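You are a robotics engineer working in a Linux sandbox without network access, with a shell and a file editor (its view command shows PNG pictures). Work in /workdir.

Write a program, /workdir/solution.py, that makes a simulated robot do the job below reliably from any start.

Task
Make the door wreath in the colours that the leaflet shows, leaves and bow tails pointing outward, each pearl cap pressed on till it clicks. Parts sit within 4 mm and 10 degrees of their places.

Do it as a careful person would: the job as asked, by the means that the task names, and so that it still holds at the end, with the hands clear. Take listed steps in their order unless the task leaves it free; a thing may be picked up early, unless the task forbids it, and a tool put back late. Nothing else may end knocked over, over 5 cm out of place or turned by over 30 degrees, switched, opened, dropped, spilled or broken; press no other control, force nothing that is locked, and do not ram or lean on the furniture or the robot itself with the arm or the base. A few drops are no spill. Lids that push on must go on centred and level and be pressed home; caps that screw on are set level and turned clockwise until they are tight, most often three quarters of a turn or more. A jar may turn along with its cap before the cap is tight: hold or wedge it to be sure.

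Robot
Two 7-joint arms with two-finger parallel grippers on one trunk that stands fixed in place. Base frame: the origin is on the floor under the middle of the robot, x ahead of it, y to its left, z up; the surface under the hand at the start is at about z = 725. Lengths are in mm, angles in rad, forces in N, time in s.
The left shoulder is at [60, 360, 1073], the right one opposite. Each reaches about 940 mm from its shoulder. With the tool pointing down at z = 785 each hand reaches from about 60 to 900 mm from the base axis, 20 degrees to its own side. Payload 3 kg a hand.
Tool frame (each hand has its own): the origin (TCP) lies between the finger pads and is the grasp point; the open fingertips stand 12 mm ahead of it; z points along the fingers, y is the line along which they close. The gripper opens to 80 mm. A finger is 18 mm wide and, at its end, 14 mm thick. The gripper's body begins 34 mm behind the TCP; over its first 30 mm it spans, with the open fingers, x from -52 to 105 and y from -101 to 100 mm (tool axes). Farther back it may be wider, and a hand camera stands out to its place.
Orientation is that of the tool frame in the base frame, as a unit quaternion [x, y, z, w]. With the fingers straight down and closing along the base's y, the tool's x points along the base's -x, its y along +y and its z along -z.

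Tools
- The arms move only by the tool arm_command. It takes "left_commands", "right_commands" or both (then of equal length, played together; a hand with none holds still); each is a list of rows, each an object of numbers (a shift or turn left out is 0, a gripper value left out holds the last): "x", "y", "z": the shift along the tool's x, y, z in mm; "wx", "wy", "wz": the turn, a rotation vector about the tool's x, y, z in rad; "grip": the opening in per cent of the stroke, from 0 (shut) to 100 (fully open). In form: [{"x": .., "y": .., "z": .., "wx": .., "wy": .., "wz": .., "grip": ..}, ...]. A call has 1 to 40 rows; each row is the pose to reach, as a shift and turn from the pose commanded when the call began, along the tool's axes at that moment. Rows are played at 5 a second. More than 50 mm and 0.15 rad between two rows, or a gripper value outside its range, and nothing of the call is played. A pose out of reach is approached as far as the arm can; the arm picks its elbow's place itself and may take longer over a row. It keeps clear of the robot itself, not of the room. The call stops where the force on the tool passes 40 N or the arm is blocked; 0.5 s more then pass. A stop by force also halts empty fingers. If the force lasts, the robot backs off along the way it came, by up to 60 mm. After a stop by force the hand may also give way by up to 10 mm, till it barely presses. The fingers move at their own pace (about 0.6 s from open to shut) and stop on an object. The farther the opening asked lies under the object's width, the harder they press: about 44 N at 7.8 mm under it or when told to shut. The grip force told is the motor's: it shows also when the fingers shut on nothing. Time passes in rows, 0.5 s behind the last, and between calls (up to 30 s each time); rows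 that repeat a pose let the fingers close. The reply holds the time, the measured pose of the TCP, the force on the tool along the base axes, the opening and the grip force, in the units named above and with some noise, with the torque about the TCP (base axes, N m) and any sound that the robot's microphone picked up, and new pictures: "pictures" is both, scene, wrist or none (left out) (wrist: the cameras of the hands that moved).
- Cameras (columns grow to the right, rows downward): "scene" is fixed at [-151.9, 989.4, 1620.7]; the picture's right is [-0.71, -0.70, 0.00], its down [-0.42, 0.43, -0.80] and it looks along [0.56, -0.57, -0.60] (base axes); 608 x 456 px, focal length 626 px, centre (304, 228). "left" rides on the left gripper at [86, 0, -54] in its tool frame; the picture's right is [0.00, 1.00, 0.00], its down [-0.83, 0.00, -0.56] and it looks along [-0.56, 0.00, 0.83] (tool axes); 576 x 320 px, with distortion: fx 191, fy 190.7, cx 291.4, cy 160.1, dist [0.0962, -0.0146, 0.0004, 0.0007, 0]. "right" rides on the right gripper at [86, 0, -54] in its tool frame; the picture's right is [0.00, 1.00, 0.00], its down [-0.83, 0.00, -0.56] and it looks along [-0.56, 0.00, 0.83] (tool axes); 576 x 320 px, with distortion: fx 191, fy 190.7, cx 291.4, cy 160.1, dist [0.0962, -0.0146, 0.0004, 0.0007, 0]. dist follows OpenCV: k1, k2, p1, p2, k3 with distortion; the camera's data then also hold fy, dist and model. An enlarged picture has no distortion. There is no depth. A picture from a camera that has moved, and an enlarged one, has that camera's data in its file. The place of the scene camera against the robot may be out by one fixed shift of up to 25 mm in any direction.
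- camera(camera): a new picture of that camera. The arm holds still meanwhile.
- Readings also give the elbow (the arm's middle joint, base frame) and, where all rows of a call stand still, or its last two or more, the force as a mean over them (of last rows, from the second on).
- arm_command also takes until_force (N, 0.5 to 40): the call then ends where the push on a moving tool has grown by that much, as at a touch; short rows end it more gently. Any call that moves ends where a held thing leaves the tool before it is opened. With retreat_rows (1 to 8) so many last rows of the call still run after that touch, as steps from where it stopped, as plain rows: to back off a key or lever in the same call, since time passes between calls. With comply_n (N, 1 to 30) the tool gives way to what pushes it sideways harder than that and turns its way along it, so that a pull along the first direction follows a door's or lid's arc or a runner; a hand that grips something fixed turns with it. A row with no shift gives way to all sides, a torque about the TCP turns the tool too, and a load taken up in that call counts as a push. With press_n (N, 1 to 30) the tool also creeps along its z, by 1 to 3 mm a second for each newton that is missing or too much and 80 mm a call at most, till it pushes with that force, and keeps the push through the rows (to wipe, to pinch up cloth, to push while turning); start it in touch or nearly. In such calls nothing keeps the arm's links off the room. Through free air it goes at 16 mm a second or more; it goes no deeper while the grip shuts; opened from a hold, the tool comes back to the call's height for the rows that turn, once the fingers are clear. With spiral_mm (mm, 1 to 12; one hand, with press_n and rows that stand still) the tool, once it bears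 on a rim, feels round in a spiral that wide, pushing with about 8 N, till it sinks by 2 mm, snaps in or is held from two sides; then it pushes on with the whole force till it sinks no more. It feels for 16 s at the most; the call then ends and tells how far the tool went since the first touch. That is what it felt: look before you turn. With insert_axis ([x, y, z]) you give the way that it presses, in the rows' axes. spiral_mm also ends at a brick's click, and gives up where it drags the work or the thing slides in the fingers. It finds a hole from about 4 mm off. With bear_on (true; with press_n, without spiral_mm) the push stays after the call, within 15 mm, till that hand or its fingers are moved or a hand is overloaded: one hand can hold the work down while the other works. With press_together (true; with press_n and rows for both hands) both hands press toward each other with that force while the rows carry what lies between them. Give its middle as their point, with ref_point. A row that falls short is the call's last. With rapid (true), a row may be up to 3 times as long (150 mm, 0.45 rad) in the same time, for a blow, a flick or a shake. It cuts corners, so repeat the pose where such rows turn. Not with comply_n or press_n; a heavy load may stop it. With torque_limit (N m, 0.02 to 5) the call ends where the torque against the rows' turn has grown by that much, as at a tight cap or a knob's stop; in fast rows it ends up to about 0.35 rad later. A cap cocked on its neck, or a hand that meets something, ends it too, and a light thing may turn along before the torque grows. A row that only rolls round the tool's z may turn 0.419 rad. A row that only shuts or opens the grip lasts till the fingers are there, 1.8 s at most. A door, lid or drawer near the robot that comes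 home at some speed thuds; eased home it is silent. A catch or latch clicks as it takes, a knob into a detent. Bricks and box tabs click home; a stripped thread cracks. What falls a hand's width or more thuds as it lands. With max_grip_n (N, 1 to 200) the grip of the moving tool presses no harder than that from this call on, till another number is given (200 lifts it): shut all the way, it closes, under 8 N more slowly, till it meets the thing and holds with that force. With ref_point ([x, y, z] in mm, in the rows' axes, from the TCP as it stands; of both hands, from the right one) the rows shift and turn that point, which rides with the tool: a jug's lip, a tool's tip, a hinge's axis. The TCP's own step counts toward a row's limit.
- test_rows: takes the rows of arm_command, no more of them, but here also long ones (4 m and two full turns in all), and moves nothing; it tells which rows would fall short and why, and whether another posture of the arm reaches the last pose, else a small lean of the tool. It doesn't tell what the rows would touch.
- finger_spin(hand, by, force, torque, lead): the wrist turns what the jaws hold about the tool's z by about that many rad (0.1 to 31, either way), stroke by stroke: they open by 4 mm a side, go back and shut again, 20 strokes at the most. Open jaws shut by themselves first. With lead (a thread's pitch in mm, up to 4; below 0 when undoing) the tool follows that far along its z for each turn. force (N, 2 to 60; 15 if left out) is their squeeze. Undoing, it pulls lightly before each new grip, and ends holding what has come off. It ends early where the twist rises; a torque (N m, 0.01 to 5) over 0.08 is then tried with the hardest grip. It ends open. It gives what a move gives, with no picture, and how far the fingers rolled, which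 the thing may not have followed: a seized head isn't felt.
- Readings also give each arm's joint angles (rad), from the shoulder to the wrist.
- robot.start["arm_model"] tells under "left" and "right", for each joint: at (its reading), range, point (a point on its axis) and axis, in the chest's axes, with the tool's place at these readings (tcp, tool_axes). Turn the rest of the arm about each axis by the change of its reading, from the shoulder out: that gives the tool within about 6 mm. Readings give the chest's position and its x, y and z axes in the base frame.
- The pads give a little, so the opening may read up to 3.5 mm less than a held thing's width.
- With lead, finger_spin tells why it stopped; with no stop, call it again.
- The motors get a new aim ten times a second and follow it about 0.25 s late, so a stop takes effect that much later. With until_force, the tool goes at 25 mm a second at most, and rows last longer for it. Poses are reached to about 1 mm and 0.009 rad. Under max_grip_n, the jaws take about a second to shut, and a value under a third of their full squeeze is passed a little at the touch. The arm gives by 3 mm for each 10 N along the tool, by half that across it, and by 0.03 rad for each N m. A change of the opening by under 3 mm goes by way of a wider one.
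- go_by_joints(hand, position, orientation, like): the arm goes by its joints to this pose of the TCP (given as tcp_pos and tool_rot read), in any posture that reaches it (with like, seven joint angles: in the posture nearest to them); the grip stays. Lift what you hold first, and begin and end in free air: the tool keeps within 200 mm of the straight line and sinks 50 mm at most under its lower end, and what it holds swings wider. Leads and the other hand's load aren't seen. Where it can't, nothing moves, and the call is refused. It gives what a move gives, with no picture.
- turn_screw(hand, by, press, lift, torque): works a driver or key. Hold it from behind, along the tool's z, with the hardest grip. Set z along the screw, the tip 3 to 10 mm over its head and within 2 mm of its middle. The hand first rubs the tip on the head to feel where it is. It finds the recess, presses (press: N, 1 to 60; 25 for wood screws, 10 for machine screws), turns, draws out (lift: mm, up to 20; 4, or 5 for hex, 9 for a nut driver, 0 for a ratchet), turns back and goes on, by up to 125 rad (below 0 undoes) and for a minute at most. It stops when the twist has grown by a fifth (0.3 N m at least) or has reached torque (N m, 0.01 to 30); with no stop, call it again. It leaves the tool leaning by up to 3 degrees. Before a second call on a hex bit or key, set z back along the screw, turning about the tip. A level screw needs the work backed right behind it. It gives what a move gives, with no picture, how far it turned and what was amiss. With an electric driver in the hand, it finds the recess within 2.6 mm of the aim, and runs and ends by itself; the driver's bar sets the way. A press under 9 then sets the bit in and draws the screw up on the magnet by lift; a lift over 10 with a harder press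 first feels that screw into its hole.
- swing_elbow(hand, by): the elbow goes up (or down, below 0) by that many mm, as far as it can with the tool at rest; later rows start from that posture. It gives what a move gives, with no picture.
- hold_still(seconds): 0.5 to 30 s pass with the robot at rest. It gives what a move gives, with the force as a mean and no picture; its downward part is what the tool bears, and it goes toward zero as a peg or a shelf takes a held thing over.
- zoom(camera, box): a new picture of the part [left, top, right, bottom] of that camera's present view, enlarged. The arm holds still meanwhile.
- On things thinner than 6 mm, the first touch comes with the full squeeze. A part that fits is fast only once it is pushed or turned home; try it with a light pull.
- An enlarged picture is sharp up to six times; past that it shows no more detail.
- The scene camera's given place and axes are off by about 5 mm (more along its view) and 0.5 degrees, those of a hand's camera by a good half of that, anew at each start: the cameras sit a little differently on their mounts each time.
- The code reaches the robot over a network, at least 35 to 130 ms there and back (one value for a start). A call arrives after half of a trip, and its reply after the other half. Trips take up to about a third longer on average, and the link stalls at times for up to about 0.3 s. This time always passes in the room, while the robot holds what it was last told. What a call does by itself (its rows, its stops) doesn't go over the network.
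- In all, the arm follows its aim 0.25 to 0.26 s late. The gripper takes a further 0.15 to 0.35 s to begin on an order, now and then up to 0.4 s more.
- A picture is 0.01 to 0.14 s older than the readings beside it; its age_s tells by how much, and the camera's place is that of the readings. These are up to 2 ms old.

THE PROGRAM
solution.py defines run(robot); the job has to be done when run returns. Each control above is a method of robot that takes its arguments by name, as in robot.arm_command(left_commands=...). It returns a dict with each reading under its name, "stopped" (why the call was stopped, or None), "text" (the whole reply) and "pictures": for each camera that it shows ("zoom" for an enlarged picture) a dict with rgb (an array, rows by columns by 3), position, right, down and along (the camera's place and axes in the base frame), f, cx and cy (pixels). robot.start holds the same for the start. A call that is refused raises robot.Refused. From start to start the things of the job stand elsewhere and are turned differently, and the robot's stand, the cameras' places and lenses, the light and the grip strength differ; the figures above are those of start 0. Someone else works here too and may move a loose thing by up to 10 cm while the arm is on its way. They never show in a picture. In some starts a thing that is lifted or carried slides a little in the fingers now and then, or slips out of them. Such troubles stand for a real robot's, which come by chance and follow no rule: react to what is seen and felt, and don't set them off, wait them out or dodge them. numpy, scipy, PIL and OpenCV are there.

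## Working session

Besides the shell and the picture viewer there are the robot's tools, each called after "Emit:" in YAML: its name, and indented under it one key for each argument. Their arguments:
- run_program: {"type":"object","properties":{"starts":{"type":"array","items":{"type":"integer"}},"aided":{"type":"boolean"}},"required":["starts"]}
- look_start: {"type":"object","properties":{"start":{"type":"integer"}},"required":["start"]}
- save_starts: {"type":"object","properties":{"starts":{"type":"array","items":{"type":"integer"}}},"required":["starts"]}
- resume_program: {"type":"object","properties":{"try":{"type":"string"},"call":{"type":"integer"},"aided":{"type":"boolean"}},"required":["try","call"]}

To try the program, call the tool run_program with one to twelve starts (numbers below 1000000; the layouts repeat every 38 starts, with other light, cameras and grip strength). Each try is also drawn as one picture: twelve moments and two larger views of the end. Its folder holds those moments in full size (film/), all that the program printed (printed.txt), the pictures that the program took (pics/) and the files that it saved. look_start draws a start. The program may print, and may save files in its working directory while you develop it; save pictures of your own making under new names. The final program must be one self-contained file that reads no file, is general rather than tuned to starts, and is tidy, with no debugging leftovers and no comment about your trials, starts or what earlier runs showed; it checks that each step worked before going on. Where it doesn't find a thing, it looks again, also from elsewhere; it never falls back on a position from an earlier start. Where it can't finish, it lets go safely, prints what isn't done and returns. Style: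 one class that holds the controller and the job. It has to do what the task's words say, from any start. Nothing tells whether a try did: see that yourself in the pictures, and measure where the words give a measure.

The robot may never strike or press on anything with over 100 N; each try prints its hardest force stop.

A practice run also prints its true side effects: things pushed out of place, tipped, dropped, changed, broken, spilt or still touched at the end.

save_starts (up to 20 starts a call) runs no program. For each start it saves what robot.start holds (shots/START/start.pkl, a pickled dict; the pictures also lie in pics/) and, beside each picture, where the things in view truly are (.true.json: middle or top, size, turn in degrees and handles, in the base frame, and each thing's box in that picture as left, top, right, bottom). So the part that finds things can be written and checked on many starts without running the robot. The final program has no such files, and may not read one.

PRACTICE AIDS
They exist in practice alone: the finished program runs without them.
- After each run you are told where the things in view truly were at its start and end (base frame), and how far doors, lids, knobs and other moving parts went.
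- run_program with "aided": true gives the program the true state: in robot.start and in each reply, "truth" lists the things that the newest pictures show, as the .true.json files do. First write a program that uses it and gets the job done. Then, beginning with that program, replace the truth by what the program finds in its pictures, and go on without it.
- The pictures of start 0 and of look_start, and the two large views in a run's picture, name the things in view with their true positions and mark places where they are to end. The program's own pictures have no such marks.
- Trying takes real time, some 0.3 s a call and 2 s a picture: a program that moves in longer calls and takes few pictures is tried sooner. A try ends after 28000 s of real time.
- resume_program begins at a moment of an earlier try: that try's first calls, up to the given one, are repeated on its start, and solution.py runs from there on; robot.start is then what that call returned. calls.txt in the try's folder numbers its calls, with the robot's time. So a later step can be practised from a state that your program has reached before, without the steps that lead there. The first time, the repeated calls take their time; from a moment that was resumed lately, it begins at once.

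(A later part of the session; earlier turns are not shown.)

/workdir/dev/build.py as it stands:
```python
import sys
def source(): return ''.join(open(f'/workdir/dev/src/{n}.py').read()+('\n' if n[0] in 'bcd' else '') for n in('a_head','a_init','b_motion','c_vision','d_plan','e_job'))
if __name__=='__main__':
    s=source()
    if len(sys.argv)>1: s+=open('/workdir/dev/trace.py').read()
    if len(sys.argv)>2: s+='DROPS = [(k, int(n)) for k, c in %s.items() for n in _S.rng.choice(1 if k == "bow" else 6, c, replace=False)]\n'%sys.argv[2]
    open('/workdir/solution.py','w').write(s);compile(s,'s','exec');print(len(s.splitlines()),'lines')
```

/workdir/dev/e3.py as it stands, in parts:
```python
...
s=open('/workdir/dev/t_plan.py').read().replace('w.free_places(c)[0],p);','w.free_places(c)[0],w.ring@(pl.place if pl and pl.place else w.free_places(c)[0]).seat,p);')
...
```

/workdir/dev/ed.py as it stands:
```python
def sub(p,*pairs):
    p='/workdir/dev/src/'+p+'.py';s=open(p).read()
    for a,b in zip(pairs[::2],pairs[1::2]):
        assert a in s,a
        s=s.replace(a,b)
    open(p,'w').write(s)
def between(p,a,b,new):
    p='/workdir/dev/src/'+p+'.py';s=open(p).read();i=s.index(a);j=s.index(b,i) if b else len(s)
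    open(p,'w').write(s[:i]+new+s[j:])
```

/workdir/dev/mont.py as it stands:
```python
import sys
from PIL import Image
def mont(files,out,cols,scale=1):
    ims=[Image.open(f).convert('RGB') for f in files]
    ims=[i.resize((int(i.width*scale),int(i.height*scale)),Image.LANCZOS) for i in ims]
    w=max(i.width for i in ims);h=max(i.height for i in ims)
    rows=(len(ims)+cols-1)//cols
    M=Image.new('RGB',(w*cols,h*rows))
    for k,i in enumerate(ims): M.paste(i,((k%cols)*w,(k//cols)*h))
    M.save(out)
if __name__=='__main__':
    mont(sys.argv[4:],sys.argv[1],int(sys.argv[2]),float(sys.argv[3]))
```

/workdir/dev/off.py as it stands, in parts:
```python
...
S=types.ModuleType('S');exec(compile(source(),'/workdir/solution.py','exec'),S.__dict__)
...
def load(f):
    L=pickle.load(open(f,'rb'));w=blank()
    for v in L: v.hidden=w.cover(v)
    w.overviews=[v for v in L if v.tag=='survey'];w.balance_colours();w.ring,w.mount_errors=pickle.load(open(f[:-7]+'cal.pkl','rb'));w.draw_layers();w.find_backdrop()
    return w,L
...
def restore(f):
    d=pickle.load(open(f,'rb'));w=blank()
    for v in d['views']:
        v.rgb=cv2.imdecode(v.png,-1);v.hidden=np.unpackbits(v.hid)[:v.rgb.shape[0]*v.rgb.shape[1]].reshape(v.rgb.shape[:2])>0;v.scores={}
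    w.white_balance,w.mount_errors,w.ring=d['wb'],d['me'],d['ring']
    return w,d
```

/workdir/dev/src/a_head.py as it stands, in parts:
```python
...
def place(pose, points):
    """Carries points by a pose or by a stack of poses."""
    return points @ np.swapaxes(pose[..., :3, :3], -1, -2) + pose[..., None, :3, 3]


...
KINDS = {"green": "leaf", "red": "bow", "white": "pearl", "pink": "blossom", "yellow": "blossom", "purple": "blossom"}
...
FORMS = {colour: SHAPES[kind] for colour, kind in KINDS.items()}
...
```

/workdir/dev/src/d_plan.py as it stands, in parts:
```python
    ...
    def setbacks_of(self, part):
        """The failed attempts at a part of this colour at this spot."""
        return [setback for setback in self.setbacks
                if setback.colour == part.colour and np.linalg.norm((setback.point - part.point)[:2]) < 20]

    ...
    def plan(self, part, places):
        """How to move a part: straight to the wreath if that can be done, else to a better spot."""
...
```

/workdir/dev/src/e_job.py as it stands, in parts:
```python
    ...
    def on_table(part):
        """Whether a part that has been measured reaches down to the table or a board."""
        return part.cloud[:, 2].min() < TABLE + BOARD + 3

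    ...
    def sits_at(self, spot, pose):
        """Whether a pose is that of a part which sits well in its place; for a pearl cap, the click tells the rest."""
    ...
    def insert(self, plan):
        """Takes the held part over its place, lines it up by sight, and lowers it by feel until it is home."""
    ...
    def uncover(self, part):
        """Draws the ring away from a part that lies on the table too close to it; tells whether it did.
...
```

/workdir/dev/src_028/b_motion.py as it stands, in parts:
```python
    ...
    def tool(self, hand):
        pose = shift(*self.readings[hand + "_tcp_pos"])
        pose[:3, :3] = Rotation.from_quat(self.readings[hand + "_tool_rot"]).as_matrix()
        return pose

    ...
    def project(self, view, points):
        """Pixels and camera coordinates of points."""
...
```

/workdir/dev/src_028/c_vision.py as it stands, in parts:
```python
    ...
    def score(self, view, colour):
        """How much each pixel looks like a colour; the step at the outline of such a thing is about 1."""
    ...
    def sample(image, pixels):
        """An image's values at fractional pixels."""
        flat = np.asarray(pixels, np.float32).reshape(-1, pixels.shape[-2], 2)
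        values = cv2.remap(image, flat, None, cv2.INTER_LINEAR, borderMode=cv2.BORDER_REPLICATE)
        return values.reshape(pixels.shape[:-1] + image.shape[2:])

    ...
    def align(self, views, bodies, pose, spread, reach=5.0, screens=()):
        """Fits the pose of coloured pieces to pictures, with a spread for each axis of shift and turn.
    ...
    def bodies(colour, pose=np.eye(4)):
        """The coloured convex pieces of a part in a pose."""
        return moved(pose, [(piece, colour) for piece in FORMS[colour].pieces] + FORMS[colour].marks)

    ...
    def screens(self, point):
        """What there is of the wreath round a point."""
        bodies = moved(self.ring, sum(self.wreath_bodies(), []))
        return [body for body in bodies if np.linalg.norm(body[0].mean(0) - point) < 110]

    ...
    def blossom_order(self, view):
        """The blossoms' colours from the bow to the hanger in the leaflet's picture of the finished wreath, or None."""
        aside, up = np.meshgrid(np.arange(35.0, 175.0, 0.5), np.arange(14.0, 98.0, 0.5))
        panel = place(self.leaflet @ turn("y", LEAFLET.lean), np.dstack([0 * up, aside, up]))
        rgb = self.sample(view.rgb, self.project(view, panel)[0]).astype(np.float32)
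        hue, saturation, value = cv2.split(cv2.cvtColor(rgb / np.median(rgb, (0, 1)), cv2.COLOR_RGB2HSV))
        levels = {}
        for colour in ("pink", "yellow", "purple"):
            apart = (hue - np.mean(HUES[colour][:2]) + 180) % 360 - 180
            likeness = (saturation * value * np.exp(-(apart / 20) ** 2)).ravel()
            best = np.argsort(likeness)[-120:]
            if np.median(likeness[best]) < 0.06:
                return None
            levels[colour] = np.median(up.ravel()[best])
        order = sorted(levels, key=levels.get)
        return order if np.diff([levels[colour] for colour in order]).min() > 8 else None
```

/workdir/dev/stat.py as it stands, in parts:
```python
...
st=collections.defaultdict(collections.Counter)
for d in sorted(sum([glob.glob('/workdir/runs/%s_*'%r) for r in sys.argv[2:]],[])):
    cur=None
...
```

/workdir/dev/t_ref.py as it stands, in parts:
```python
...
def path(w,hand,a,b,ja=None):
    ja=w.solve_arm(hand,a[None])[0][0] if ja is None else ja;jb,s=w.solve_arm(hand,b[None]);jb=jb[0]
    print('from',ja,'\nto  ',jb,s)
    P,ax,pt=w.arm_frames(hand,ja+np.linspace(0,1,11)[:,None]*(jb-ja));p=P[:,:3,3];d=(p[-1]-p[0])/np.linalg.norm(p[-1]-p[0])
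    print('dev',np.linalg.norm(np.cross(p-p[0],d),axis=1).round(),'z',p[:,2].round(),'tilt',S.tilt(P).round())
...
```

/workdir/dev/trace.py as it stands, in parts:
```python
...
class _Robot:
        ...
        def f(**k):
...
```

View /tmp/m.png

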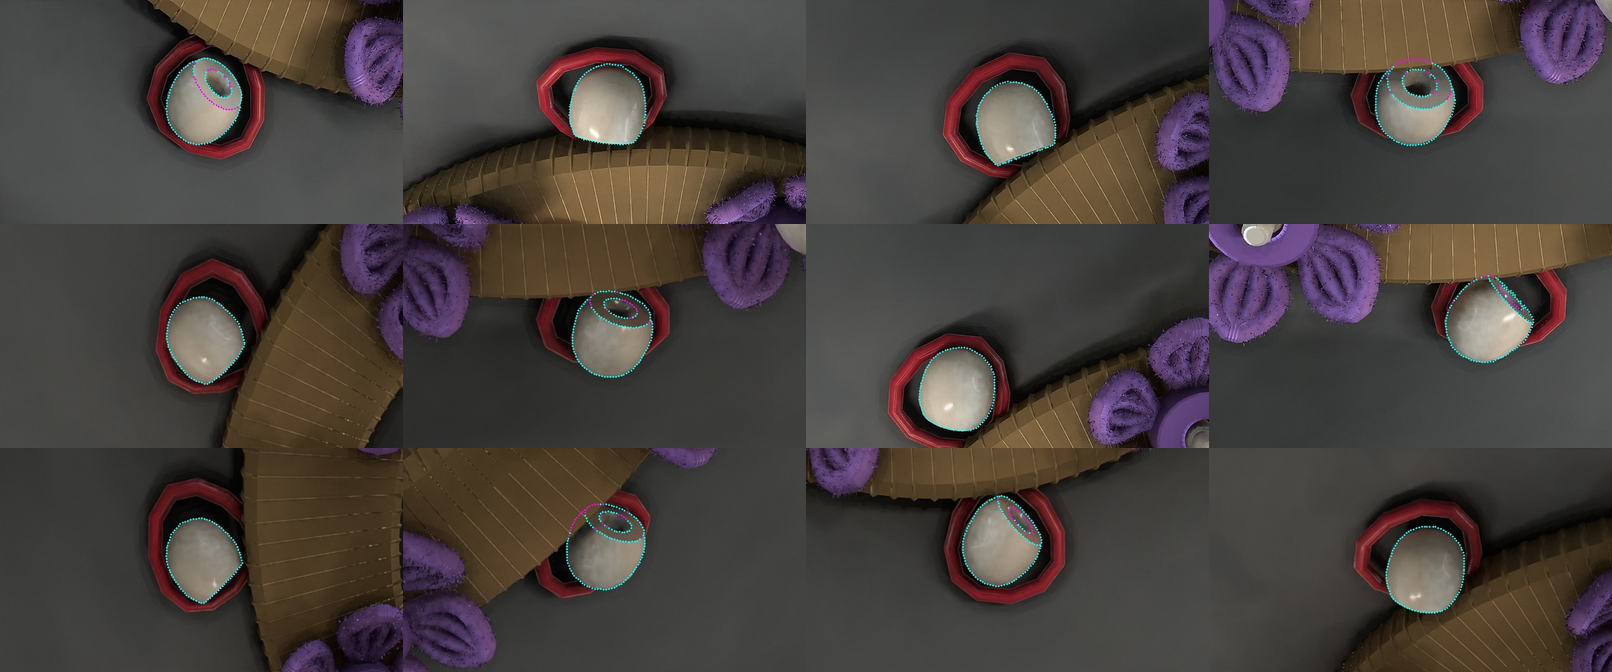

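```bash
cd /workdir; python - <<'E'
import sys;sys.path.insert(0,'dev')
from ed import *
between('e_job','        if plan is None or (plan.place is None and len(','        self.setbacks[-1].tool','''        fumbled = any(setback.tool.any() for setback in self.setbacks_of(part)[-2:])
        if plan is None or (plan.place is None and fumbled):
            pose, part.pose = part.pose, None
            if self.on_table(part) and self.uncover(part):
                raise RuntimeError("the ring had to make way for it")
            if plan is None:
                raise RuntimeError("no hand can take it")
            part.pose = pose
''')
E
python dev/resume2.py 028/23 180 'globals().update(PATIENCE=6)'
```

```text
[(2, '48'), (4, '92'), (22, '214'), (49, '389'), (60, '478'), (88, '644'), (116, '803'), (127, '896'), (145, '1020'), (156, '1114'), (172, '1248'), (180, '1323'), (184, '1379'), (188, '1435'), (189, '1482'), (193, '1538'), (197, '1594'), (198, '1641')] resume at 1323
```

Emit:
resume_program:
  try: "028_start23"
  call: 1323

```text
start 23: the program ran to its end; ended at 2187 s after 117 calls; force stops 0; side effects: none; picture: runs/031_start23/film.png
truly, at the start (base frame, mm): wreath ring middle [543.0, 34.0, 741.0], turned -77.0 degrees; pink blossom middle [882.0, 297.0, 733.0], turned -133.0 degrees; leaf sprig middle [571.0, -446.0, 733.0], turned 87.0 degrees; yellow blossom middle [818.0, 475.0, 741.0], turned 100.0 degrees; leaf sprig middle [661.0, -343.0, 741.0], turned 135.0 degrees; purple blossom middle [704.0, 280.0, 741.0], turned -8.0 degrees; leaf sprig middle [862.0, -273.0, 737.0], turned 176.0 degrees; purple blossom middle [706.0, 579.0, 733.0], turned -70.0 degrees; leaf sprig middle [584.0, -197.0, 740.0], turned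 110.0 degrees; yellow blossom middle [553.0, 358.0, 737.0], turned 50.0 degrees; leaf sprig middle [764.0, 17.0, 733.0], turned 162.0 degrees; pink blossom middle [848.0, 7.0, 733.0], turned -89.0 degrees; leaf sprig middle [727.0, -521.0, 733.0], turned 117.0 degrees; ribbon bow middle [542.0, -282.0, 735.0], turned -104.0 degrees; pearl cap middle [536.0, 530.0, 734.0], turned -20.0 degrees; pearl cap middle [707.0, 422.0, 742.0], turned 55.0 degrees
truly, at the end (base frame, mm): wreath ring middle [572.0, 46.0, 741.0], turned -78.0 degrees; pink blossom middle [513.0, -45.0, 747.0], turned -176.0 degrees; leaf sprig middle [612.0, 150.0, 752.0], turned -27.0 degrees; yellow blossom middle [561.0, 144.0, 747.0], turned 29.0 degrees; leaf sprig middle [465.0, -28.0, 752.0], turned 128.0 degrees; purple blossom middle [656.0, 21.0, 747.0], turned -14.0 degrees; leaf sprig middle [444.0, 73.0, 752.0], turned 76.0 degrees; purple blossom middle [638.0, 105.0, 747.0], turned -83.0 degrees; leaf sprig middle [557.0, -74.0, 752.0], turned 179.0 degrees; yellow blossom middle [601.0, -47.0, 747.0], turned 55.0 degrees; leaf sprig middle [650.0, -31.0, 752.0], turned -130.0 degrees; pink blossom middle [481.0, 108.0, 747.0], turned -156.0 degrees; leaf sprig middle [509.0, 152.0, 752.0], turned 25.0 degrees; ribbon bow middle [445.0, 21.0, 754.0], turned -78.0 degrees; pearl cap middle [638.0, 105.0, 759.0], turned -80.0 degrees; pearl cap middle [481.0, 108.0, 759.0], turned 167.0 degrees
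The wreath is done.
```

```bash
cd /workdir; python dev/sm.py 031/23 | cut -c1-900; python dev/resume2.py 028/9 002 >/dev/null; python - <<'E'
import glob,re
for r in ('9','10'):
    d='runs/028_start'+r;print(r,list(zip([f[-11:-8] for f in sorted(glob.glob(d+'/fits/*_map.png'))],re.findall(r'STOCK #(\d+)',open(d+'/trace.txt').read()))))
E
```

```text
031_start23 4 plain; #117 clearing the hands True clock 2186 cpu 11 rss 260
get SURVEY | whi #7 lRELAY c13.1 t1/39 | whi #28 rRELAY c8.5 t34/35
9 [('002', '48'), ('004', '92'), ('035', '284'), ('077', '498'), ('107', '683'), ('128', '825'), ('141', '942'), ('155', '1056'), ('169', '1174'), ('180', '1261')]
10 [('002', '48'), ('004', '93'), ('022', '216'), ('068', '444'), ('086', '564'), ('090', '633'), ('124', '824'), ('128', '890'), ('139', '990'), ('153', '1098')]
```

```bash
cd /workdir; python dev/resume2.py 028/10 153 'globals().update(PATIENCE=8)' | tail -c 20
```

```text
8')] resume at 1098
```

Emit:
resume_program:
  try: "028_start10"
  call: 1098

```text
start 10: the program ran to its end; ended at 2656 s after 533 calls; force stops 0; side effects: none; picture: runs/032_start10/film.png
truly, at the start (base frame, mm): wreath ring middle [493.0, 138.0, 741.0], turned 103.0 degrees; pink blossom middle [619.0, 671.0, 733.0], turned -57.0 degrees; leaf sprig middle [768.0, -73.0, 739.0], turned -99.0 degrees; yellow blossom middle [512.0, 651.0, 733.0], turned 27.0 degrees; leaf sprig middle [819.0, -144.0, 733.0], turned 131.0 degrees; purple blossom middle [765.0, 408.0, 741.0], turned 101.0 degrees; leaf sprig middle [434.0, -78.0, 733.0], turned -177.0 degrees; purple blossom middle [642.0, 415.0, 741.0], turned 117.0 degrees; leaf sprig middle [574.0, -90.0, 741.0], turned 57.0 degrees; yellow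 blossom middle [797.0, 208.0, 733.0], turned 89.0 degrees; leaf sprig middle [338.0, -90.0, 733.0], turned 49.0 degrees; pink blossom middle [409.0, 477.0, 733.0], turned -134.0 degrees; leaf sprig middle [761.0, 64.0, 733.0], turned 2.0 degrees; ribbon bow middle [909.0, -194.0, 740.0], turned 163.0 degrees; pearl cap middle [400.0, 410.0, 734.0], turned 162.0 degrees; pearl cap middle [615.0, 328.0, 742.0], turned 138.0 degrees
truly, at the end (base frame, mm): wreath ring middle [461.0, 110.0, 741.0], turned 103.0 degrees; pink blossom middle [554.0, 51.0, 747.0], turned -98.0 degrees; leaf sprig middle [566.0, 188.0, 752.0], turned -51.0 degrees; yellow blossom middle [430.0, 203.0, 747.0], turned -64.0 degrees; leaf sprig middle [473.0, 231.0, 752.0], turned 1.0 degrees; purple blossom middle [377.0, 135.0, 747.0], turned 47.0 degrees; leaf sprig middle [527.0, 7.0, 752.0], turned -154.0 degrees; purple blossom middle [397.0, 50.0, 747.0], turned 39.0 degrees; leaf sprig middle [381.0, 186.0, 752.0], turned 52.0 degrees; yellow blossom middle [476.0, 13.0, 747.0], turned 31.0 degrees; leaf sprig middle [424.0, 6.0, 752.0], turned 155.0 degrees; pink blossom middle [517.0, 203.0, 747.0], turned -129.0 degrees; leaf sprig middle [590.0, 88.0, 752.0], turned -102.0 degrees; ribbon bow middle [588.0, 140.0, 754.0], turned 103.0 degrees; pearl cap middle [517.0, 203.0, 759.0], turned -171.0 degrees; pearl cap middle [475.0, 13.0, 759.0], turned 94.0 degrees
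purple blossom: the ring had to make way for it
white pearl: the grip is 0 mm wide
white pearl: it isn't where it was
white pearl: it slipped in the fingers
white pearl: it slipped in the fingers
The wreath is done.
```

```bash
cd /workdir; python dev/sm.py 032/10 | cut -c1-1500; python dev/resume2.py 028/9 180 'self.drawn = np.array([22., -26, 0]); globals().update(PATIENCE=8)' | tail -c 20
```

```text
032_start10 5 plain; #533 clearing the hands True clock 2656 cpu 67 rss 294
get SURVEY | pur NONE NONE NONE RING-25.0/-25.0 !#29 the ring had to make way for it | pur #36 lRELAY c6.2 t30/23 | whi #76 lRELAY c22.7 t10/52 !#85 the grip is 0 mm wide | whi L17:.00 L18:.15 L19:.00 !#95 it isn't where it was | whi SURVEY #150 lRELAY c23.4 t10/10 | whi #170 lRELAY c18.9 t30/30 !#181 it slipped in the fingers | whi SURVEY #234 rRELAY c12.6 t19/30 | whi #252 lRELAY c4.1 t13/45 | whi #275 r-6 i H38:.57/2.8 H40:.52 H41:.32p* | whi #305 lRELAY c12.5 t19/30 | whi #326 lRELAY c11.7 t13/52 !#341 it slipped in the fingers | whi SURVEY #395 lRELAY c3.9 t19/40 | whi #417 lRELAY c4.1 t30/30 | red #495 r0 c2.5 t25/25 i
1')] resume at 1261
```

Emit:
resume_program:
  try: "028_start9"
  call: 1261

```text
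start 9: the program ran to its end; ended at 2656 s after 431 calls; force stops 0; side effects: none; picture: runs/033_start9/film.png
truly, at the start (base frame, mm): wreath ring middle [657.0, 131.0, 741.0], turned -90.0 degrees; pink blossom middle [892.0, 550.0, 733.0], turned 131.0 degrees; leaf sprig middle [765.0, -56.0, 738.0], turned -64.0 degrees; yellow blossom middle [619.0, 375.0, 741.0], turned -167.0 degrees; leaf sprig middle [562.0, -302.0, 741.0], turned 135.0 degrees; purple blossom middle [822.0, 465.0, 733.0], turned -2.0 degrees; leaf sprig middle [520.0, -20.0, 740.0], turned 156.0 degrees; purple blossom middle [611.0, 457.0, 741.0], turned -12.0 degrees; leaf sprig middle [422.0, 88.0, 733.0], turned -10.0 degrees; yellow blossom middle [723.0, 322.0, 741.0], turned 117.0 degrees; leaf sprig middle [770.0, -148.0, 737.0], turned 42.0 degrees; pink blossom middle [418.0, 318.0, 733.0], turned 19.0 degrees; leaf sprig middle [548.0, -410.0, 733.0], turned -158.0 degrees; ribbon bow middle [773.0, -232.0, 748.0], turned -175.0 degrees; pearl cap middle [457.0, 381.0, 734.0], turned 117.0 degrees; pearl cap middle [559.0, 656.0, 734.0], turned 25.0 degrees
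truly, at the end (base frame, mm): wreath ring middle [639.0, 94.0, 741.0], turned -93.0 degrees; pink blossom middle [559.0, 21.0, 747.0], turned 113.0 degrees; leaf sprig middle [607.0, 212.0, 752.0], turned 9.0 degrees; yellow blossom middle [654.0, 192.0, 747.0], turned -166.0 degrees; leaf sprig middle [593.0, -18.0, 752.0], turned 164.0 degrees; purple blossom middle [757.0, 65.0, 741.0], turned -136.0 degrees; leaf sprig middle [705.0, 184.0, 752.0], turned -42.0 degrees; purple blossom middle [718.0, 134.0, 747.0], turned -20.0 degrees; leaf sprig middle [522.0, 153.0, 752.0], turned 61.0 degrees; yellow blossom middle [642.0, -3.0, 747.0], turned 147.0 degrees; leaf sprig middle [516.0, 51.0, 752.0], turned 112.0 degrees; pink blossom middle [569.0, 178.0, 747.0], turned 4.0 degrees; leaf sprig middle [694.0, -2.0, 752.0], turned -145.0 degrees; ribbon bow middle [510.0, 103.0, 754.0], turned -94.0 degrees; pearl cap middle [559.0, 21.0, 759.0], turned -65.0 degrees; pearl cap middle [642.0, -3.0, 760.0], turned -67.0 degrees
white pearl: the ring had to make way for it
white pearl: it isn't where it was
white pearl: it doesn't seem to be home
white pearl: it isn't where it was
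white pearl: it slipped in the fingers
white pearl: the grip is 0 mm wide
white pearl: the ring had to make way for it
The wreath is done.
```

```bash
cd /workdir; python dev/sm.py 033/9 | cut -c1-1500; python dev/build.py
```

```text
033_start9 2 plain; #431 clearing the hands True clock 2656 cpu 43 rss 293
get SURVEY | whi NONE RING-25.0/25.0 R4:.55/3.1 !#25 the ring had to make way for it | whi L5:.00 L6:.00 L7:.00 !#34 it isn't where it was | whi SURVEY #88 lRELAY c20.8 t37/57 | whi #108 lRELAY c4.8 t27/45 | whi #128 l6 ippp !#157 it doesn't seem to be home | whi* CLICK | whi | red #184 r0 ipp | che C38:.36 C39:.44 C42:.00 C45:.58/4.0 | whi L47:.00 L48:.00 L49:.00 !#233 it isn't where it was | whi SURVEY #288 lRELAY c14.2 t45/45 !#298 it slipped in the fingers | whi SURVEY #352 rRELAY c6.6 t10/10 !#362 the grip is 0 mm wide | whi NONE RING-13.0/-32.0 R59:.57/2.6 !#385 the ring had to make way for it | che C79:.55
1789 lines
```

```bash
cd /workdir; grep -vE "travel/swing|dt |set_opening" runs/033_start9/trace.txt | sed -n '/PLAN #128/,$p' | cut -c1-175 | head -130
```

```text
PLAN #128 white left to 6 cost 0.3 w 18 tilt 0/0 grasp [ 0. -0. 18.] y-30 t180 target [730.2  79.5 749.9] y-179 t0
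  fit 16 pick q1.00 [ 0.1  0.1  0.1 -0.  -0.  -0. ] 
  fit 17 pick q1.00 [ 0.2  0.1  0.2 -0.  -0.  -0. ] 
  #133 pick/slide l [462.7   9.6 742.7] F [ 0.1 -0.2 -0.2] w 30.1 
  #135 lift/slide l [462.5   8.3 787.8] F [ 0.6 -0.1 -0.7] w 17.4 
  fit 18 measure_held q0.99 [ 0.3  0.  -0.3 -0.  -0.  -0. ] 
  fit 19 follow_ring q0.88 [-0.3 -0.3 -0.   0.   0.   0.3] 
  #142 insert/slide l [732.  79. 778.] F [1.2 2.3 2.3] w 17.4 
  #143 insert/slide l [732.6  79.2 776.6] F [1.6 0.9 0.8] w 17.4 stopped in row 5 (left hand): the force on the tool changed by as much as was asked; the commanded pose now li
  #144 press_home/push l [734.   78.2 773.2] F [-0.1 -0.1 14.8] w 17.4 
  #145 push/settle l [734.1  78.2 773.2] F [ 0.5 -0.8 14.4] w 17.4 
  #146 push/slide l [731.9  79.3 771.5] F [-1.2 -0.2  1.4] w 17.4 
  #147 press_home/push l [731.9  79.2 765.7] F [-7.1  2.3 13.7] w 17.4 
  #148 push/settle l [731.9  79.2 765.6] F [-6.2  3.7 12.9] w 17.4 
  #149 push/slide l [731.8  79.3 766. ] F [-1.1 -0.1  5.4] w 17.4 
  #150 press_home/push l [731.9  79.3 765.7] F [-5.1  1.8 13.1] w 17.4 
  #151 push/settle l [731.9  79.3 765.6] F [-4.5  0.4 13.5] w 17.4 
  #152 push/slide l [731.8  79.3 765.9] F [-1.3  1.   6.7] w 17.4 
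  #153 insert/slide l [731.8  79.4 766.2] F [ 0.7 -2.4  2.7] w 17.4 
  #155 withdraw/slide l [730.1  79.6 809.5] F [-0.4  0.2  0.3] w 23.2 
  fit 20 follow_ring q0.94 [-0.2  0.1  0.  -0.   0.  -0.1] 
  fit 21 check_place q0.93 [-0.4 -0.2  1.4  0.  -0.   0. ] 
TROUBLE #157 white pearl: it doesn't seem to be home ['move_a_part', 'carry']
-- #157 white pearl False clock 2228 cpu 20 rss 293
  fit 22 locate white [730.6  79.4 757.9] q0.94 [730.4  79.4 751.4] y-97 t0 low 751.4 
  #166 click_pearl/slide l [730.6  79.  781.5] F [-0.1 -0.4  1.7] w 0.0 stopped in row 15 (left hand): the force on the tool changed by as much as was asked; the commanded pos
  #167 click_pearl/push l [730.9  78.8 781.3] F [-9.8  4.6 20.1] w 0.0 
  #169 push/slide l [730.1  79.3 781.4] F [1.1 0.3 5.2] w 0.0 
  #170 withdraw/slide l [728.2  78.4 822.6] F [-1.1 -0.6 -0.3] w 0.0 
-- #170 white pearl True clock 2254 cpu 21 rss 293
  fit 23 locate white [730.6  79.4 757.9] q0.91 [731.   79.1 751.6] y163 t0 low 751.6 
-- #176 white pearl True clock 2265 cpu 22 rss 293
  fit 24 locate red [ 786.  -230.7  737. ] q0.72 [ 774.5 -248.1  745.1] y5 t0 low 733.1 
PLAN #184 red right to 0 cost 0.1 w 16 tilt 0/0 grasp [-0.   0.  16.8] y180 t180 target [542.8 131.9 750.8] y87 t0
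  fit 25 pick q0.74 [-0.   0.1  0.1 -0.2  0.3 -0.1] 
  fit 26 pick q0.94 [ 0.3  0.2 -0.3 -0.2 -0.1 -0.2] 
  #189 pick/slide r [ 775.2 -247.6  762.3] F [-0.8 -0.1  0.3] w 27.7 
  #191 lift/slide r [ 774.6 -248.1  807.7] F [-0.7 -0.1  0.3] w 15.6 
  fit 27 measure_held q0.99 [-0.  -0.  -0.5  0.6  1.3 -0.6] 
  fit 28 follow_ring q0.95 [ 0.3 -0.4 -0.   0.  -0.  -0.1] 
  #198 insert/slide r [543.2 133.  784.7] F [ 0.4  0.3 -0.5] w 15.5 
  #199 insert/slide r [543.2 134.7 777.3] F [0.  0.  0.4] w 15.5 stopped in row 8 (right hand): the force on the tool changed by as much as was asked; the commanded pose now l
  #200 press_home/push r [542.9 135.1 770.4] F [ 0.  -1.7  0.5] w 15.5 
  #201 push/settle r [542.9 135.1 770.4] F [-0.2 -1.8 -1.3] w 15.5 
  #202 press_home/push r [543.4 135.  767.8] F [-3.5 -4.4  9.9] w 15.5 
  #203 push/settle r [543.5 135.  767.8] F [-3.  -3.8  8.8] w 15.5 
  #204 push/slide r [543.  134.8 767.8] F [1.7 1.  2.1] w 15.5 
  #206 withdraw/slide r [542.9 132.8 812.1] F [ 0.2 -0.2 -0.4] w 25.1 
  fit 29 follow_ring q0.85 [ 1.   0.2  0.   0.  -0.  -0.4] 
  fit 30 check_place q0.90 [ 1.   0.2  0.3  2.7  0.4 -0.2] 
-- #208 red bow True clock 2317 cpu 23 rss 293
  fit 31 follow_ring q0.83 [-0.1  0.3 -0.  -0.  -0.  -0.1] 
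  fit 32 check_place q1.00 [ 0.2  0.8  0.7  0.4  2.  -0.5] 
  fit 33 check_place q0.94 [-0.1  0.6  0.1  0.5 -0.5 -0.3] 
  fit 34 check_place q0.96 [ 0.3 -0.2  0.4  0.6  0.1 -0.4] 
  fit 35 check_place q0.99 [ 0.   0.   0.5  0.4 -0.2 -0.1] 
  fit 36 check_place q0.97 [0.4 0.2 0.5 0.3 0.1 0.5] 
  fit 37 check_place q0.98 [ 0.2 -0.1  0.3  1.1  0.1  0.1] 
  fit 38 check_place q0.36 [ 1.  -0.8  0.2  0.   0.   0. ] 
  fit 39 check_place q0.44 [-0.7  0.6  0.5 -0.  -0.  -0. ] 
  fit 40 check_place q1.00 [ 0.3 -0.2  0.8 -0.   0.  -0. ] 
  fit 41 check_place q1.00 [-0.4 -0.1  0.7 -0.   0.   0. ] 
  fit 42 check_place q0.00 [ 0.  0.  0. -0. -0. -0.] 
  fit 43 check_place q1.00 [ 1.1  0.4  0.6  0.  -0.  -0. ] 
  fit 44 check_place q1.00 [ 0.6  0.1  0.4  0.  -0.   0. ] 
  fit 45 check_place q0.58 [-4.  -0.9 -1.2  0.  -0.   0. ] 
  fit 46 check_place q0.83 [-0.3  0.   1.2  0.6  0.3 -0.1] 
-- #224 checking the wreath True clock 2334 cpu 25 rss 293
  fit 47 locate white [575.9  53.8 757.9] q0.00
  fit 48 locate white [575.9  53.8 757.9] q0.00
  fit 49 locate white [575.9  53.8 757.9] q0.00
TROUBLE #233 white pearl: it isn't where it was ['move_a_part', 'search_on']
-- #233 white pearl False clock 2352 cpu 27 rss 293
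STOCK #280 [642.7 128.3 725. ] y87 t0 leaflet [835.6 115.  725. ] y5 t0 wall [ 500. -510.  725.] y-90 t0 [0, 0, 1, 0, 0, 1] [ 0.4  0.7 -2.3 -0.1  0.1 -0. ] [ 1.4  1.6  0.9 -0.
  fit 51 locate white [750.3 170.9 758. ] q1.00 [752.4 177.4 749.1] y79 t48 low 743.5 
PLAN #288 white left to RELAY cost 14.2 w 19 tilt 45/45 grasp [12.  -0.9 17. ] y-36 t141 target [458.2  15.1 730.6] y169 t48
  fit 52 pick q1.00 [ 0.1 -0.2  0.2  0.   0.  -0. ] 
  fit 53 pick q1.00 [-0.  -0.1  0.1  0.   0.  -0. ] 
  #293 pick/slide l [751.2 173.1 770.1] F [ 0.  -0.4 -1.2] w 31.2 
  #295 lift/slide l [751.3 171.6 778.5] F [-0.7  0.  -0.2] w 0.1 stopped in row 3 (left hand): the held thing left the tool; the commanded pose is now the measured one
  #298 lose_hold/slide l [751.  170.  822.6] F [ 0.2  0.7 -0.1] w 15.0 
TROUBLE #298 white pearl: it slipped in the fingers ['move_a_part', 'carry', 'pick', 'lift', 'slide', 'call', 'lose_hold']
-- #298 white pearl False clock 2441 cpu 32 rss 293
STOCK #345 [642.7 128.3 725. ] y87 t0 leaflet [835.6 115.  725. ] y5 t0 wall [ 500. -510.  725.] y-90 t0 [0, 0, 1, 0, 0, 1] [ 0.4  0.7 -2.3 -0.1  0.1 -0. ] [ 1.4  1.6  0.9 -0.
  fit 55 locate white [543.6 227.3 738. ] q0.75 [544.6 224.3 725.4] y123 t0 low 725.4 
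PLAN #352 white right to RELAY cost 6.6 w 15 tilt 10/10 grasp [12.2  0.1 20. ] y178 t170 target [464.  14. 725.] y90 t0
  fit 56 pick q0.91 [-0.  0. -0.  0. -0.  0.] 
  fit 57 pick q0.93 [-0.1 -0.   0.1  0.   0.   0. ] 
  #359 pick/slide r [538.5 235.4 746. ] F [ 0.  -0.3 -0.2] w 27.3 
  #362 withdraw/slide r [540.8 227.  788.9] F [0.  0.5 0.3] w 26.8 
TROUBLE #362 white pearl: the grip is 0 mm wide ['move_a_part', 'carry', 'pick']
-- #362 white pearl False clock 2531 cpu 38 rss 293
  fit 58 locate white [544.6 224.3 733.4] q0.70 [545.5 217.2 725.4] y-152 t0 low 725.4 
PLAN #370 white NONE
DRAWRING #370 -13.0 -32.0 [642.7 128.3 725. ] y87 t0
  #374 draw_ring/slide r [614.1  32.6 772.4] F [ 0.7 -0.2 -0.2] w 31.9 
  #376 draw_ring/slide r [601.6   0.3 772.5] F [0.6 2.8 1.8] w 13.7 
  #378 withdraw/slide r [601.   -1.1 816. ] F [0.7 0.2 0.4] w 28.6 
  fit 59 follow_ring q0.57 [-0.8  2.6  0.   0.   0.  -0. ] 
  ring now [626.6  95.3 725. ] y87 t0
TROUBLE #385 white pearl: the ring had to make way for it ['move_a_part', 'carry']
-- #385 white pearl False clock 2585 cpu 40 rss 293
  fit 60 locate white [545.5 217.2 733.4] q1.00 [545.1 217.3 725.2] y-64 t0 low 725.2 
PLAN #391 white left to 2 cost 1.7 w 18 tilt 0/0 grasp [-3.5  2.  18. ] y150 t180 target [559.8  20.9 749.9] y-162 t0
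  fit 61 pick q1.00 [ 0.1  0.2  0.   0.  -0.   0. ] 
  fit 62 pick q1.00 [ 0.1  0.3  0.2 -0.   0.  -0. ] 
  #396 pick/slide l [546.1 220.9 742.9] F [ 0.3 -0.1 -0.3] w 29.8 
  #398 lift/slide l [546.1 220.4 788. ] F [1.1 0.2 0.5] w 17.2 
  fit 63 measure_held q0.85 [ 0.5  0.1 -0.4 -0.  -0.  -0. ] 
  fit 64 follow_ring q0.81 [-0.   0.   0.   0.  -0.   0.2] 
  #405 insert/slide l [563.9  19.1 777.7] F [ 0.2  0.3 -0.3] w 17.2 
  #406 insert/slide l [563.7  19.9 768.9] F [0.5 0.  0. ] w 17.2 stopped in row 12 (left hand): the force on the tool changed by as much as was asked; the commanded pose now l
  #407 press_home/push l [564.1  19.8 767.7] F [-6.   4.4 15.4] w 17.2  heard: snap
  #408 push/settle l [564.1  19.8 767.7] F [-6.6  3.3 15.3] w 17.2 
  #409 push/slide l [563.1  21.6 767.5] F [-0.2 -1.6  0.1] w 17.2 
  #410 insert/slide l [562.   21.2 768.8] F [ 0.3  1.2 -2.9] w 17.2 
  #412 withdraw/slide l [562.1  21.  812.4] F [-0.4  0.3  0.2] w 23.0 
  fit 65 follow_ring q0.90 [-0.2  1.3  0.   0.  -0.  -0.2] 
  fit 66 check_place q0.98 [-0.7  0.4  0.6  0.   0.  -0. ] 
-- #414 white pearl True clock 2634 cpu 42 rss 293
  fit 67 follow_ring q0.84 [-0.1 -0.6  0.  -0.  -0.   0. ] 
  fit 68 check_place q0.97 [-0.3  0.   0.6 -0.4  0.  -0.4] 
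  fit 69 check_place q0.94 [ 0.4 -0.1  0.2 -0.2  0.2  0.5] 
  fit 70 check_place q0.82 [ 0.8  0.2  0.3 -0.2  0.3  0.1] 
  fit 71 check_place q1.00 [-0.4  0.1  0.2 -0.2 -0.  -0. ] 
  fit 72 check_place q0.99 [ 0.4 -0.2  0.3  0.1  1.7  0.1] 
  fit 73 check_place q0.99 [ 0.   0.1  0.1 -0.1 -0.4  0.3] 
  fit 74 check_place q1.00 [ 0.7 -0.2  0.6  0.  -0.   0. ] 
  fit 75 check_place q1.00 [-0.2  0.1  0.4 -0.  -0.  -0. ] 
  fit 76 check_place q1.00 [-0.2 -0.3  0.7 -0.   0.   0. ] 
```

```bash
cd /workdir; ls runs/033_start9/fits/*.jpg | xargs -n1 basename | tr '\n' ' '
```

```text
002_locate.jpg 003_locate.jpg 004_follow_ring.jpg 005_locate.jpg 006_locate.jpg 007_locate.jpg 009_locate.jpg 010_pick.jpg 011_pick.jpg 012_locate.jpg 013_pick.jpg 014_pick.jpg 015_locate.jpg 016_pick.jpg 017_pick.jpg 018_measure_held.jpg 019_follow_ring.jpg 020_follow_ring.jpg 021_check_place.jpg 022_locate.jpg 023_locate.jpg 024_locate.jpg 025_pick.jpg 026_pick.jpg 027_measure_held.jpg 028_follow_ring.jpg 029_follow_ring.jpg 030_check_place.jpg 031_follow_ring.jpg 032_check_place.jpg 033_check_place.jpg 034_check_place.jpg 035_check_place.jpg 036_check_place.jpg 037_check_place.jpg 038_check_place.jpg 039_check_place.jpg 040_check_place.jpg 041_check_place.jpg 042_check_place.jpg 043_check_place.jpg 044_check_place.jpg 045_check_place.jpg 046_check_place.jpg 047_locate.jpg 048_locate.jpg 049_locate.jpg 051_locate.jpg 052_pick.jpg 053_pick.jpg 055_locate.jpg 056_pick.jpg 057_pick.jpg 058_locate.jpg 059_follow_ring.jpg 060_locate.jpg 061_pick.jpg 062_pick.jpg 063_measure_held.jpg 064_follow_ring.jpg 065_follow_ring.jpg 066_check_place.jpg 067_follow_ring.jpg 068_check_place.jpg 069_check_place.jpg 070_check_place.jpg 071_check_place.jpg 072_check_place.jpg 073_check_place.jpg 074_check_place.jpg 075_check_place.jpg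 076_check_place.jpg 077_check_place.jpg 078_check_place.jpg 079_check_place.jpg 080_check_place.jpg 
```

```bash
cd /workdir; python dev/mont.py /tmp/m.png 2 0.75 runs/033_start9/fits/{002_locate,004_follow_ring,022_locate,051_locate}.jpg; python dev/mont.py /tmp/m2.png 3 0.9 runs/033_start9/fits/{019_follow_ring,038_check_place,039_check_place,042_check_place,045_check_place,079_check_place}.jpg; grep -B3 -A12 DRAWRING runs/033_start9/trace.txt | head -20 | cut -c1-150
```

```text
  fit 2 locate white [577.3 199.9 742. ] q0.70 [578.4 200.  725.3] y-155 t0 low 725.3 
  fit 3 locate white [577.3 199.9 742. ] q0.80 [578.4 200.  725.1] y-180 t0 low 725.1 
PLAN #10 white NONE
DRAWRING #10 -25.0 25.0 [667.5 105.9 725. ] y88 t0
  #11 draw_ring/set_opening r [ 390.5 -320.1 1169.6] F [ 0.1  0.4 -0.3] w 32.1 
  #14 draw_ring/slide r [567.8 110.1 754.9] F [ 0.1 -0.7  0. ] w 32.1 
  #15 draw_ring/set_opening r [567.5 110.2 754.8] F [ 0.1  0.  -0.1] w 14.8 
  #16 draw_ring/slide r [542.8 134.6 755.3] F [ 0.2 -1.  -1.2] w 14.8 
  #17 let_go/set_opening r [543.  134.8 755.6] F [-0.7  0.   0.4] w 27.7 
  #18 withdraw/slide r [542.4 134.2 802.1] F [0.1 0.8 0.3] w 27.7 
  fit 4 follow_ring q0.55 [-3.1  0.1  0.   0.   0.  -0.6] 
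  ring now [642.5 127.5 725. ] y87 t0
TROUBLE #25 white pearl: the ring had to make way for it ['move_a_part', 'carry']
-- #25 white pearl False clock 2024 cpu 7 rss 252
  fit 5 locate white [578.4 200.  733.1] q0.00
  fit 6 locate white [578.4 200.  733.1] q0.00
--
-- #362 white pearl False clock 2531 cpu 38 rss 293
  fit 58 locate white [544.6 224.3 733.4] q0.70 [545.5 217.2 725.4] y-152 t0 low 725.4 
PLAN #370 white NONE
```

View /tmp/m.png

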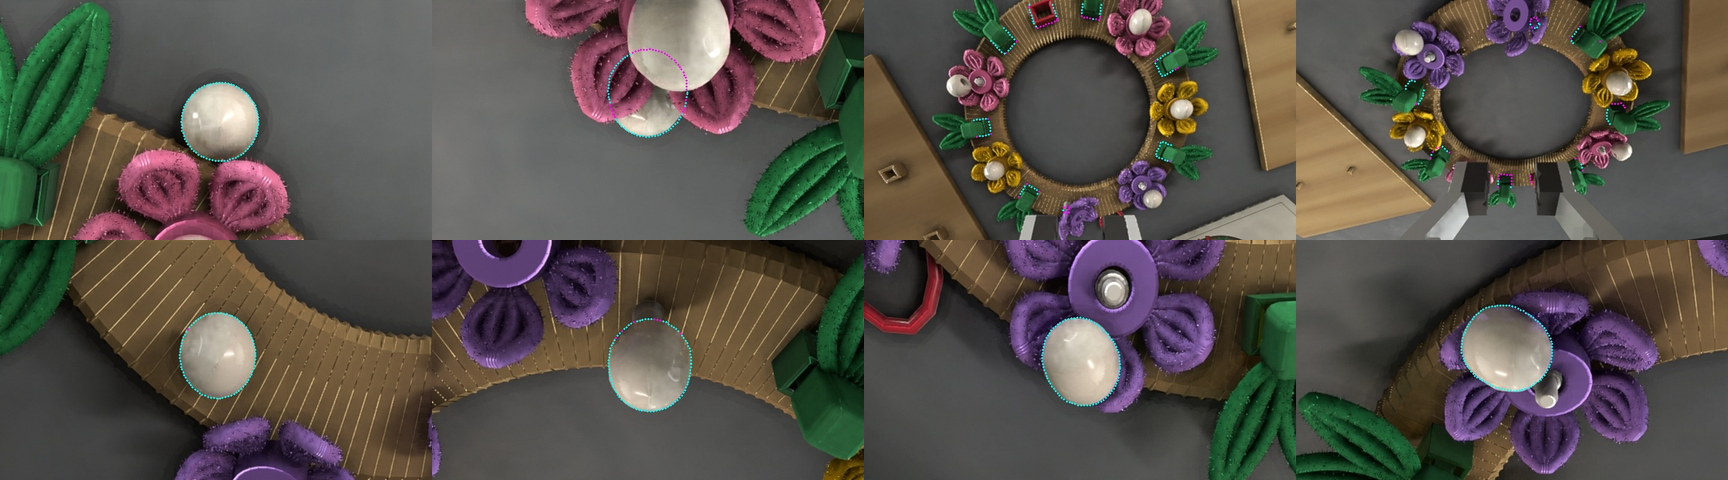

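View /tmp/m2.png

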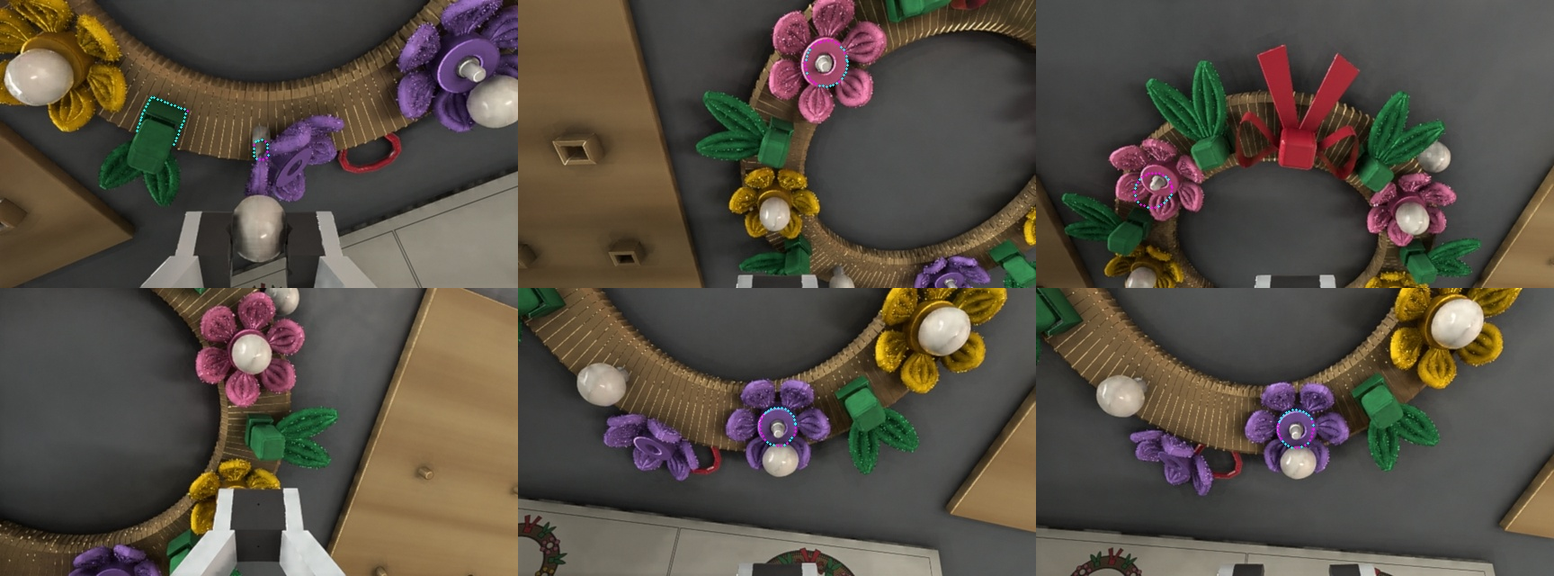

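```bash
cd /workdir; cat > dev/t_chk.py <<'E'
import sys;sys.path.insert(0,'dev')
from off import *
A=[];B=[]
for run in sys.argv[1:]:
  for d0 in sorted(glob.glob('runs/%s_*'%run)):
    for f in sorted(glob.glob(d0+'/fits/*_check_place.jpg')):
        w,d=restore(f.replace('_check_place.jpg','.pkl'))
        if d['bodies'][0][1]!='white': continue
        v=d['views'][0];fit=w.align([v],d['bodies'],d['pose'],d['spread'],d['reach'],d['screens'])
        px=w.project(v,S.place(fit.pose,S.FORMS['white'].points))[0]
        t=np.max([w.sample(w.score(v,c),px) for c in S.KINDS if c!='white'],0).mean();A.append((round(fit.share,2),round(float(t),2),f[5:-16].replace('_start','/').replace('/fits/',':')))
    for f in sorted(glob.glob(d0+'/fits/*_measure_held.jpg')):
        k=int(f[-20:-17]);g=d0+'/fits/%03d_follow_ring.jpg'%(k+1)
        if not glob.glob(g) or pickle.load(open(f.replace('_measure_held.jpg','.pkl'),'rb'))['bodies'][0][1]!='white': continue
        w,d=restore(g.replace('_follow_ring.jpg','.pkl'));v=d['views'][0];w.places=d['places']
        sp=min([s for s in w.places if S.KINDS[s.colour]=='blossom'],key=lambda s:np.linalg.norm(((w.ring@s.seat)-v.tool)[:2,3]))
        if sp.pose is None: continue
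        start,sp.pose=w.ring@sp.pose,None
        fit=w.align([v],w.bodies(sp.colour),start,[2,2,2,4,4,4],5,w.screens(start[:3,3]));B.append((round(fit.share,2),bool(w.sits_at(sp,fit.pose)),g[5:-16].replace('_start','/').replace('/fits/',':')))
print(len(A),'low share',*['%.2f/%.2f %s'%a for a in sorted(A)[:22]],sep='; ');print('high tint',*['%.2f/%.2f %s'%a for a in sorted(A,key=lambda a:-a[1])[:16]],sep='; ')
print(len(B),'blossoms',*['%.2f %s %s'%b for b in sorted(B)[:22]],sep='; ');print('not sitting',*['%.2f %s'%(b[0],b[2]) for b in B if not b[1]],sep='; ')
E
time python dev/t_chk.py 025 028 033 2>&1 | cut -c1-1200
```

```text
247; low share; 0.00/0.00 033/9:042; 0.00/0.01 028/14:227; 0.16/0.04 025/242:151; 0.24/0.00 028/20:236; 0.26/0.78 028/18:157; 0.28/0.01 025/227:156; 0.28/0.02 028/14:229; 0.32/0.01 025/242:153; 0.36/0.01 028/10:200; 0.36/0.02 025/204:169; 0.36/0.82 033/9:038; 0.40/0.01 025/238:166; 0.44/0.01 025/227:154; 0.44/0.02 025/204:171; 0.44/0.77 033/9:039; 0.48/0.01 025/118:153; 0.48/0.10 028/20:237; 0.52/0.00 025/134:165; 0.55/0.78 033/9:079; 0.56/0.01 025/238:165; 0.56/0.08 025/118:154; 0.58/0.76 033/9:045
high tint; 0.36/0.82 033/9:038; 0.26/0.78 028/18:157; 0.55/0.78 033/9:079; 0.44/0.77 033/9:039; 0.58/0.76 033/9:045; 0.48/0.10 028/20:237; 0.56/0.08 025/118:154; 0.98/0.04 025/120:131; 1.00/0.04 025/122:130; 0.16/0.04 025/242:151; 1.00/0.04 028/23:179; 1.00/0.04 028/23:234; 1.00/0.03 025/122:112; 0.95/0.03 025/122:119; 0.98/0.03 025/204:140; 1.00/0.03 025/227:139
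112; blossoms; 0.02 True 033/9:019; 0.05 True 028/14:209; 0.10 True 028/10:170; 0.63 True 025/120:097; 0.69 True 025/118:106; 0.70 True 025/227:094; 0.72 True 025/227:105; 0.72 True 025/45:114; 0.73 True 025/120:104; 0.74 True 025/120:136; 0.77 True 025/120:118; 0.77 True 025/45:096; 0.78 True 025/118:113; 0.78 True 028/20:135; 0.79 True 025/204:111; 0.80 True 025/120:129; 0.80 True 028/23:132; 0.80 True 028/9:149; 0.81 True 025/120:111; 0.81 True 028/18:124; 0.81 True 028/18:144; 0.81 True 028/20:201
not sitting; 0.98 028/20:184
real	0m32.469s
user	0m27.106s
sys	0m2.186s
```

```bash
cd /workdir; python dev/mont.py /tmp/m.png 2 1 runs/028_start14/fits/209_follow_ring.jpg runs/028_start10/fits/170_follow_ring.jpg runs/028_start20/fits/184_follow_ring.jpg runs/025_start120/fits/097_follow_ring.jpg runs/028_start14/fits/208_measure_held.jpg runs/028_start10/fits/169_measure_held.jpg; grep -B8 -A12 "fit 209" runs/028_start14/trace.txt | cut -c1-150
```

```text
  #1444 pick/set_opening l [660.8 231.4 805.1] F [-0.3 -0.3 -0.8] w 30.1 
  fit 206 pick q1.00 [-0.1 -0.  -0.1  0.  -0.  -0. ]  truth-fit [-0.1  0.3 -0. ] y-111.0 t0
  fit 207 pick q1.00 [-0.1  0.2  0.2  0.  -0.   0. ]  truth-fit [-0.1  0.2 -0.2] y-111.0 t0
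  #1448 pick/slide l [644.8 239.1 743.4] F [-0.2  1.  -0.7] w 30.1 
  #1449 <genexpr>/set_opening l [644.8 239.2 743.4] F [ 0.4 -0.6  0.2] w 17.1 
  #1450 lift/slide l [645.3 238.7 787.1] F [ 0.  -0.1  1.2] w 17.1 
  #1451 travel/swing l [606.9 213.7 803. ] F [ 0.8 -0.5  0.9] w 17.1 
  fit 208 measure_held q1.00 [ 0.7  0.  -0.8 -0.   0.  -0. ]  truth-fit [-0.1 -0.9 -0.3] y-53.0 t1
  fit 209 follow_ring q0.52 [-1.6 -1.9 -0.  -0.  -0.   1. ] 
  #1456 insert/slide l [604.3 213.7 778.2] F [-0.3  0.4  0.9] w 17.1 
  #1457 insert/slide l [603.8 215.  769.3] F [-0.7 -0.7  0.1] w 17.1 stopped in row 11 (left hand): the force on the tool changed by as much as was as
  #1458 press_home/push l [603.8 215.2 768. ] F [-4.4  3.3 14.2] w 17.1  heard: snap
     dt 2.6 ["left joints allow a turn about the tool's z of: [3.491, -3.665]"]
  #1459 push/settle l [603.8 215.2 768. ] F [-4.3  3.5 14.3] w 17.1 
  #1460 push/slide l [603.  215.1 767.8] F [2.  1.1 0. ] w 17.1 
  #1461 insert/slide l [603.3 214.6 768.2] F [ 0.5  0.6 -0.9] w 17.1 
  #1462 let_go/set_opening l [603.5 214.7 769.1] F [-0.7 -0.7  0.3] w 23.1 
  #1463 withdraw/slide l [603.3 214.8 814. ] F [-0.2  0.9  0. ] w 23.1 
  fit 210 follow_ring q0.49 [-0.4 -0.6  0.  -0.  -0.  -0.4] 
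  fit 211 follow_ring q0.43 [ 1.4 -0.   0.   0.  -0.   0.4] 
  fit 212 check_place q1.00 [-2.3  2.3 -0.3 -0.  -0.   0. ]  truth-fit [-0.3  0.4  0.4] y-52.0 t0
```

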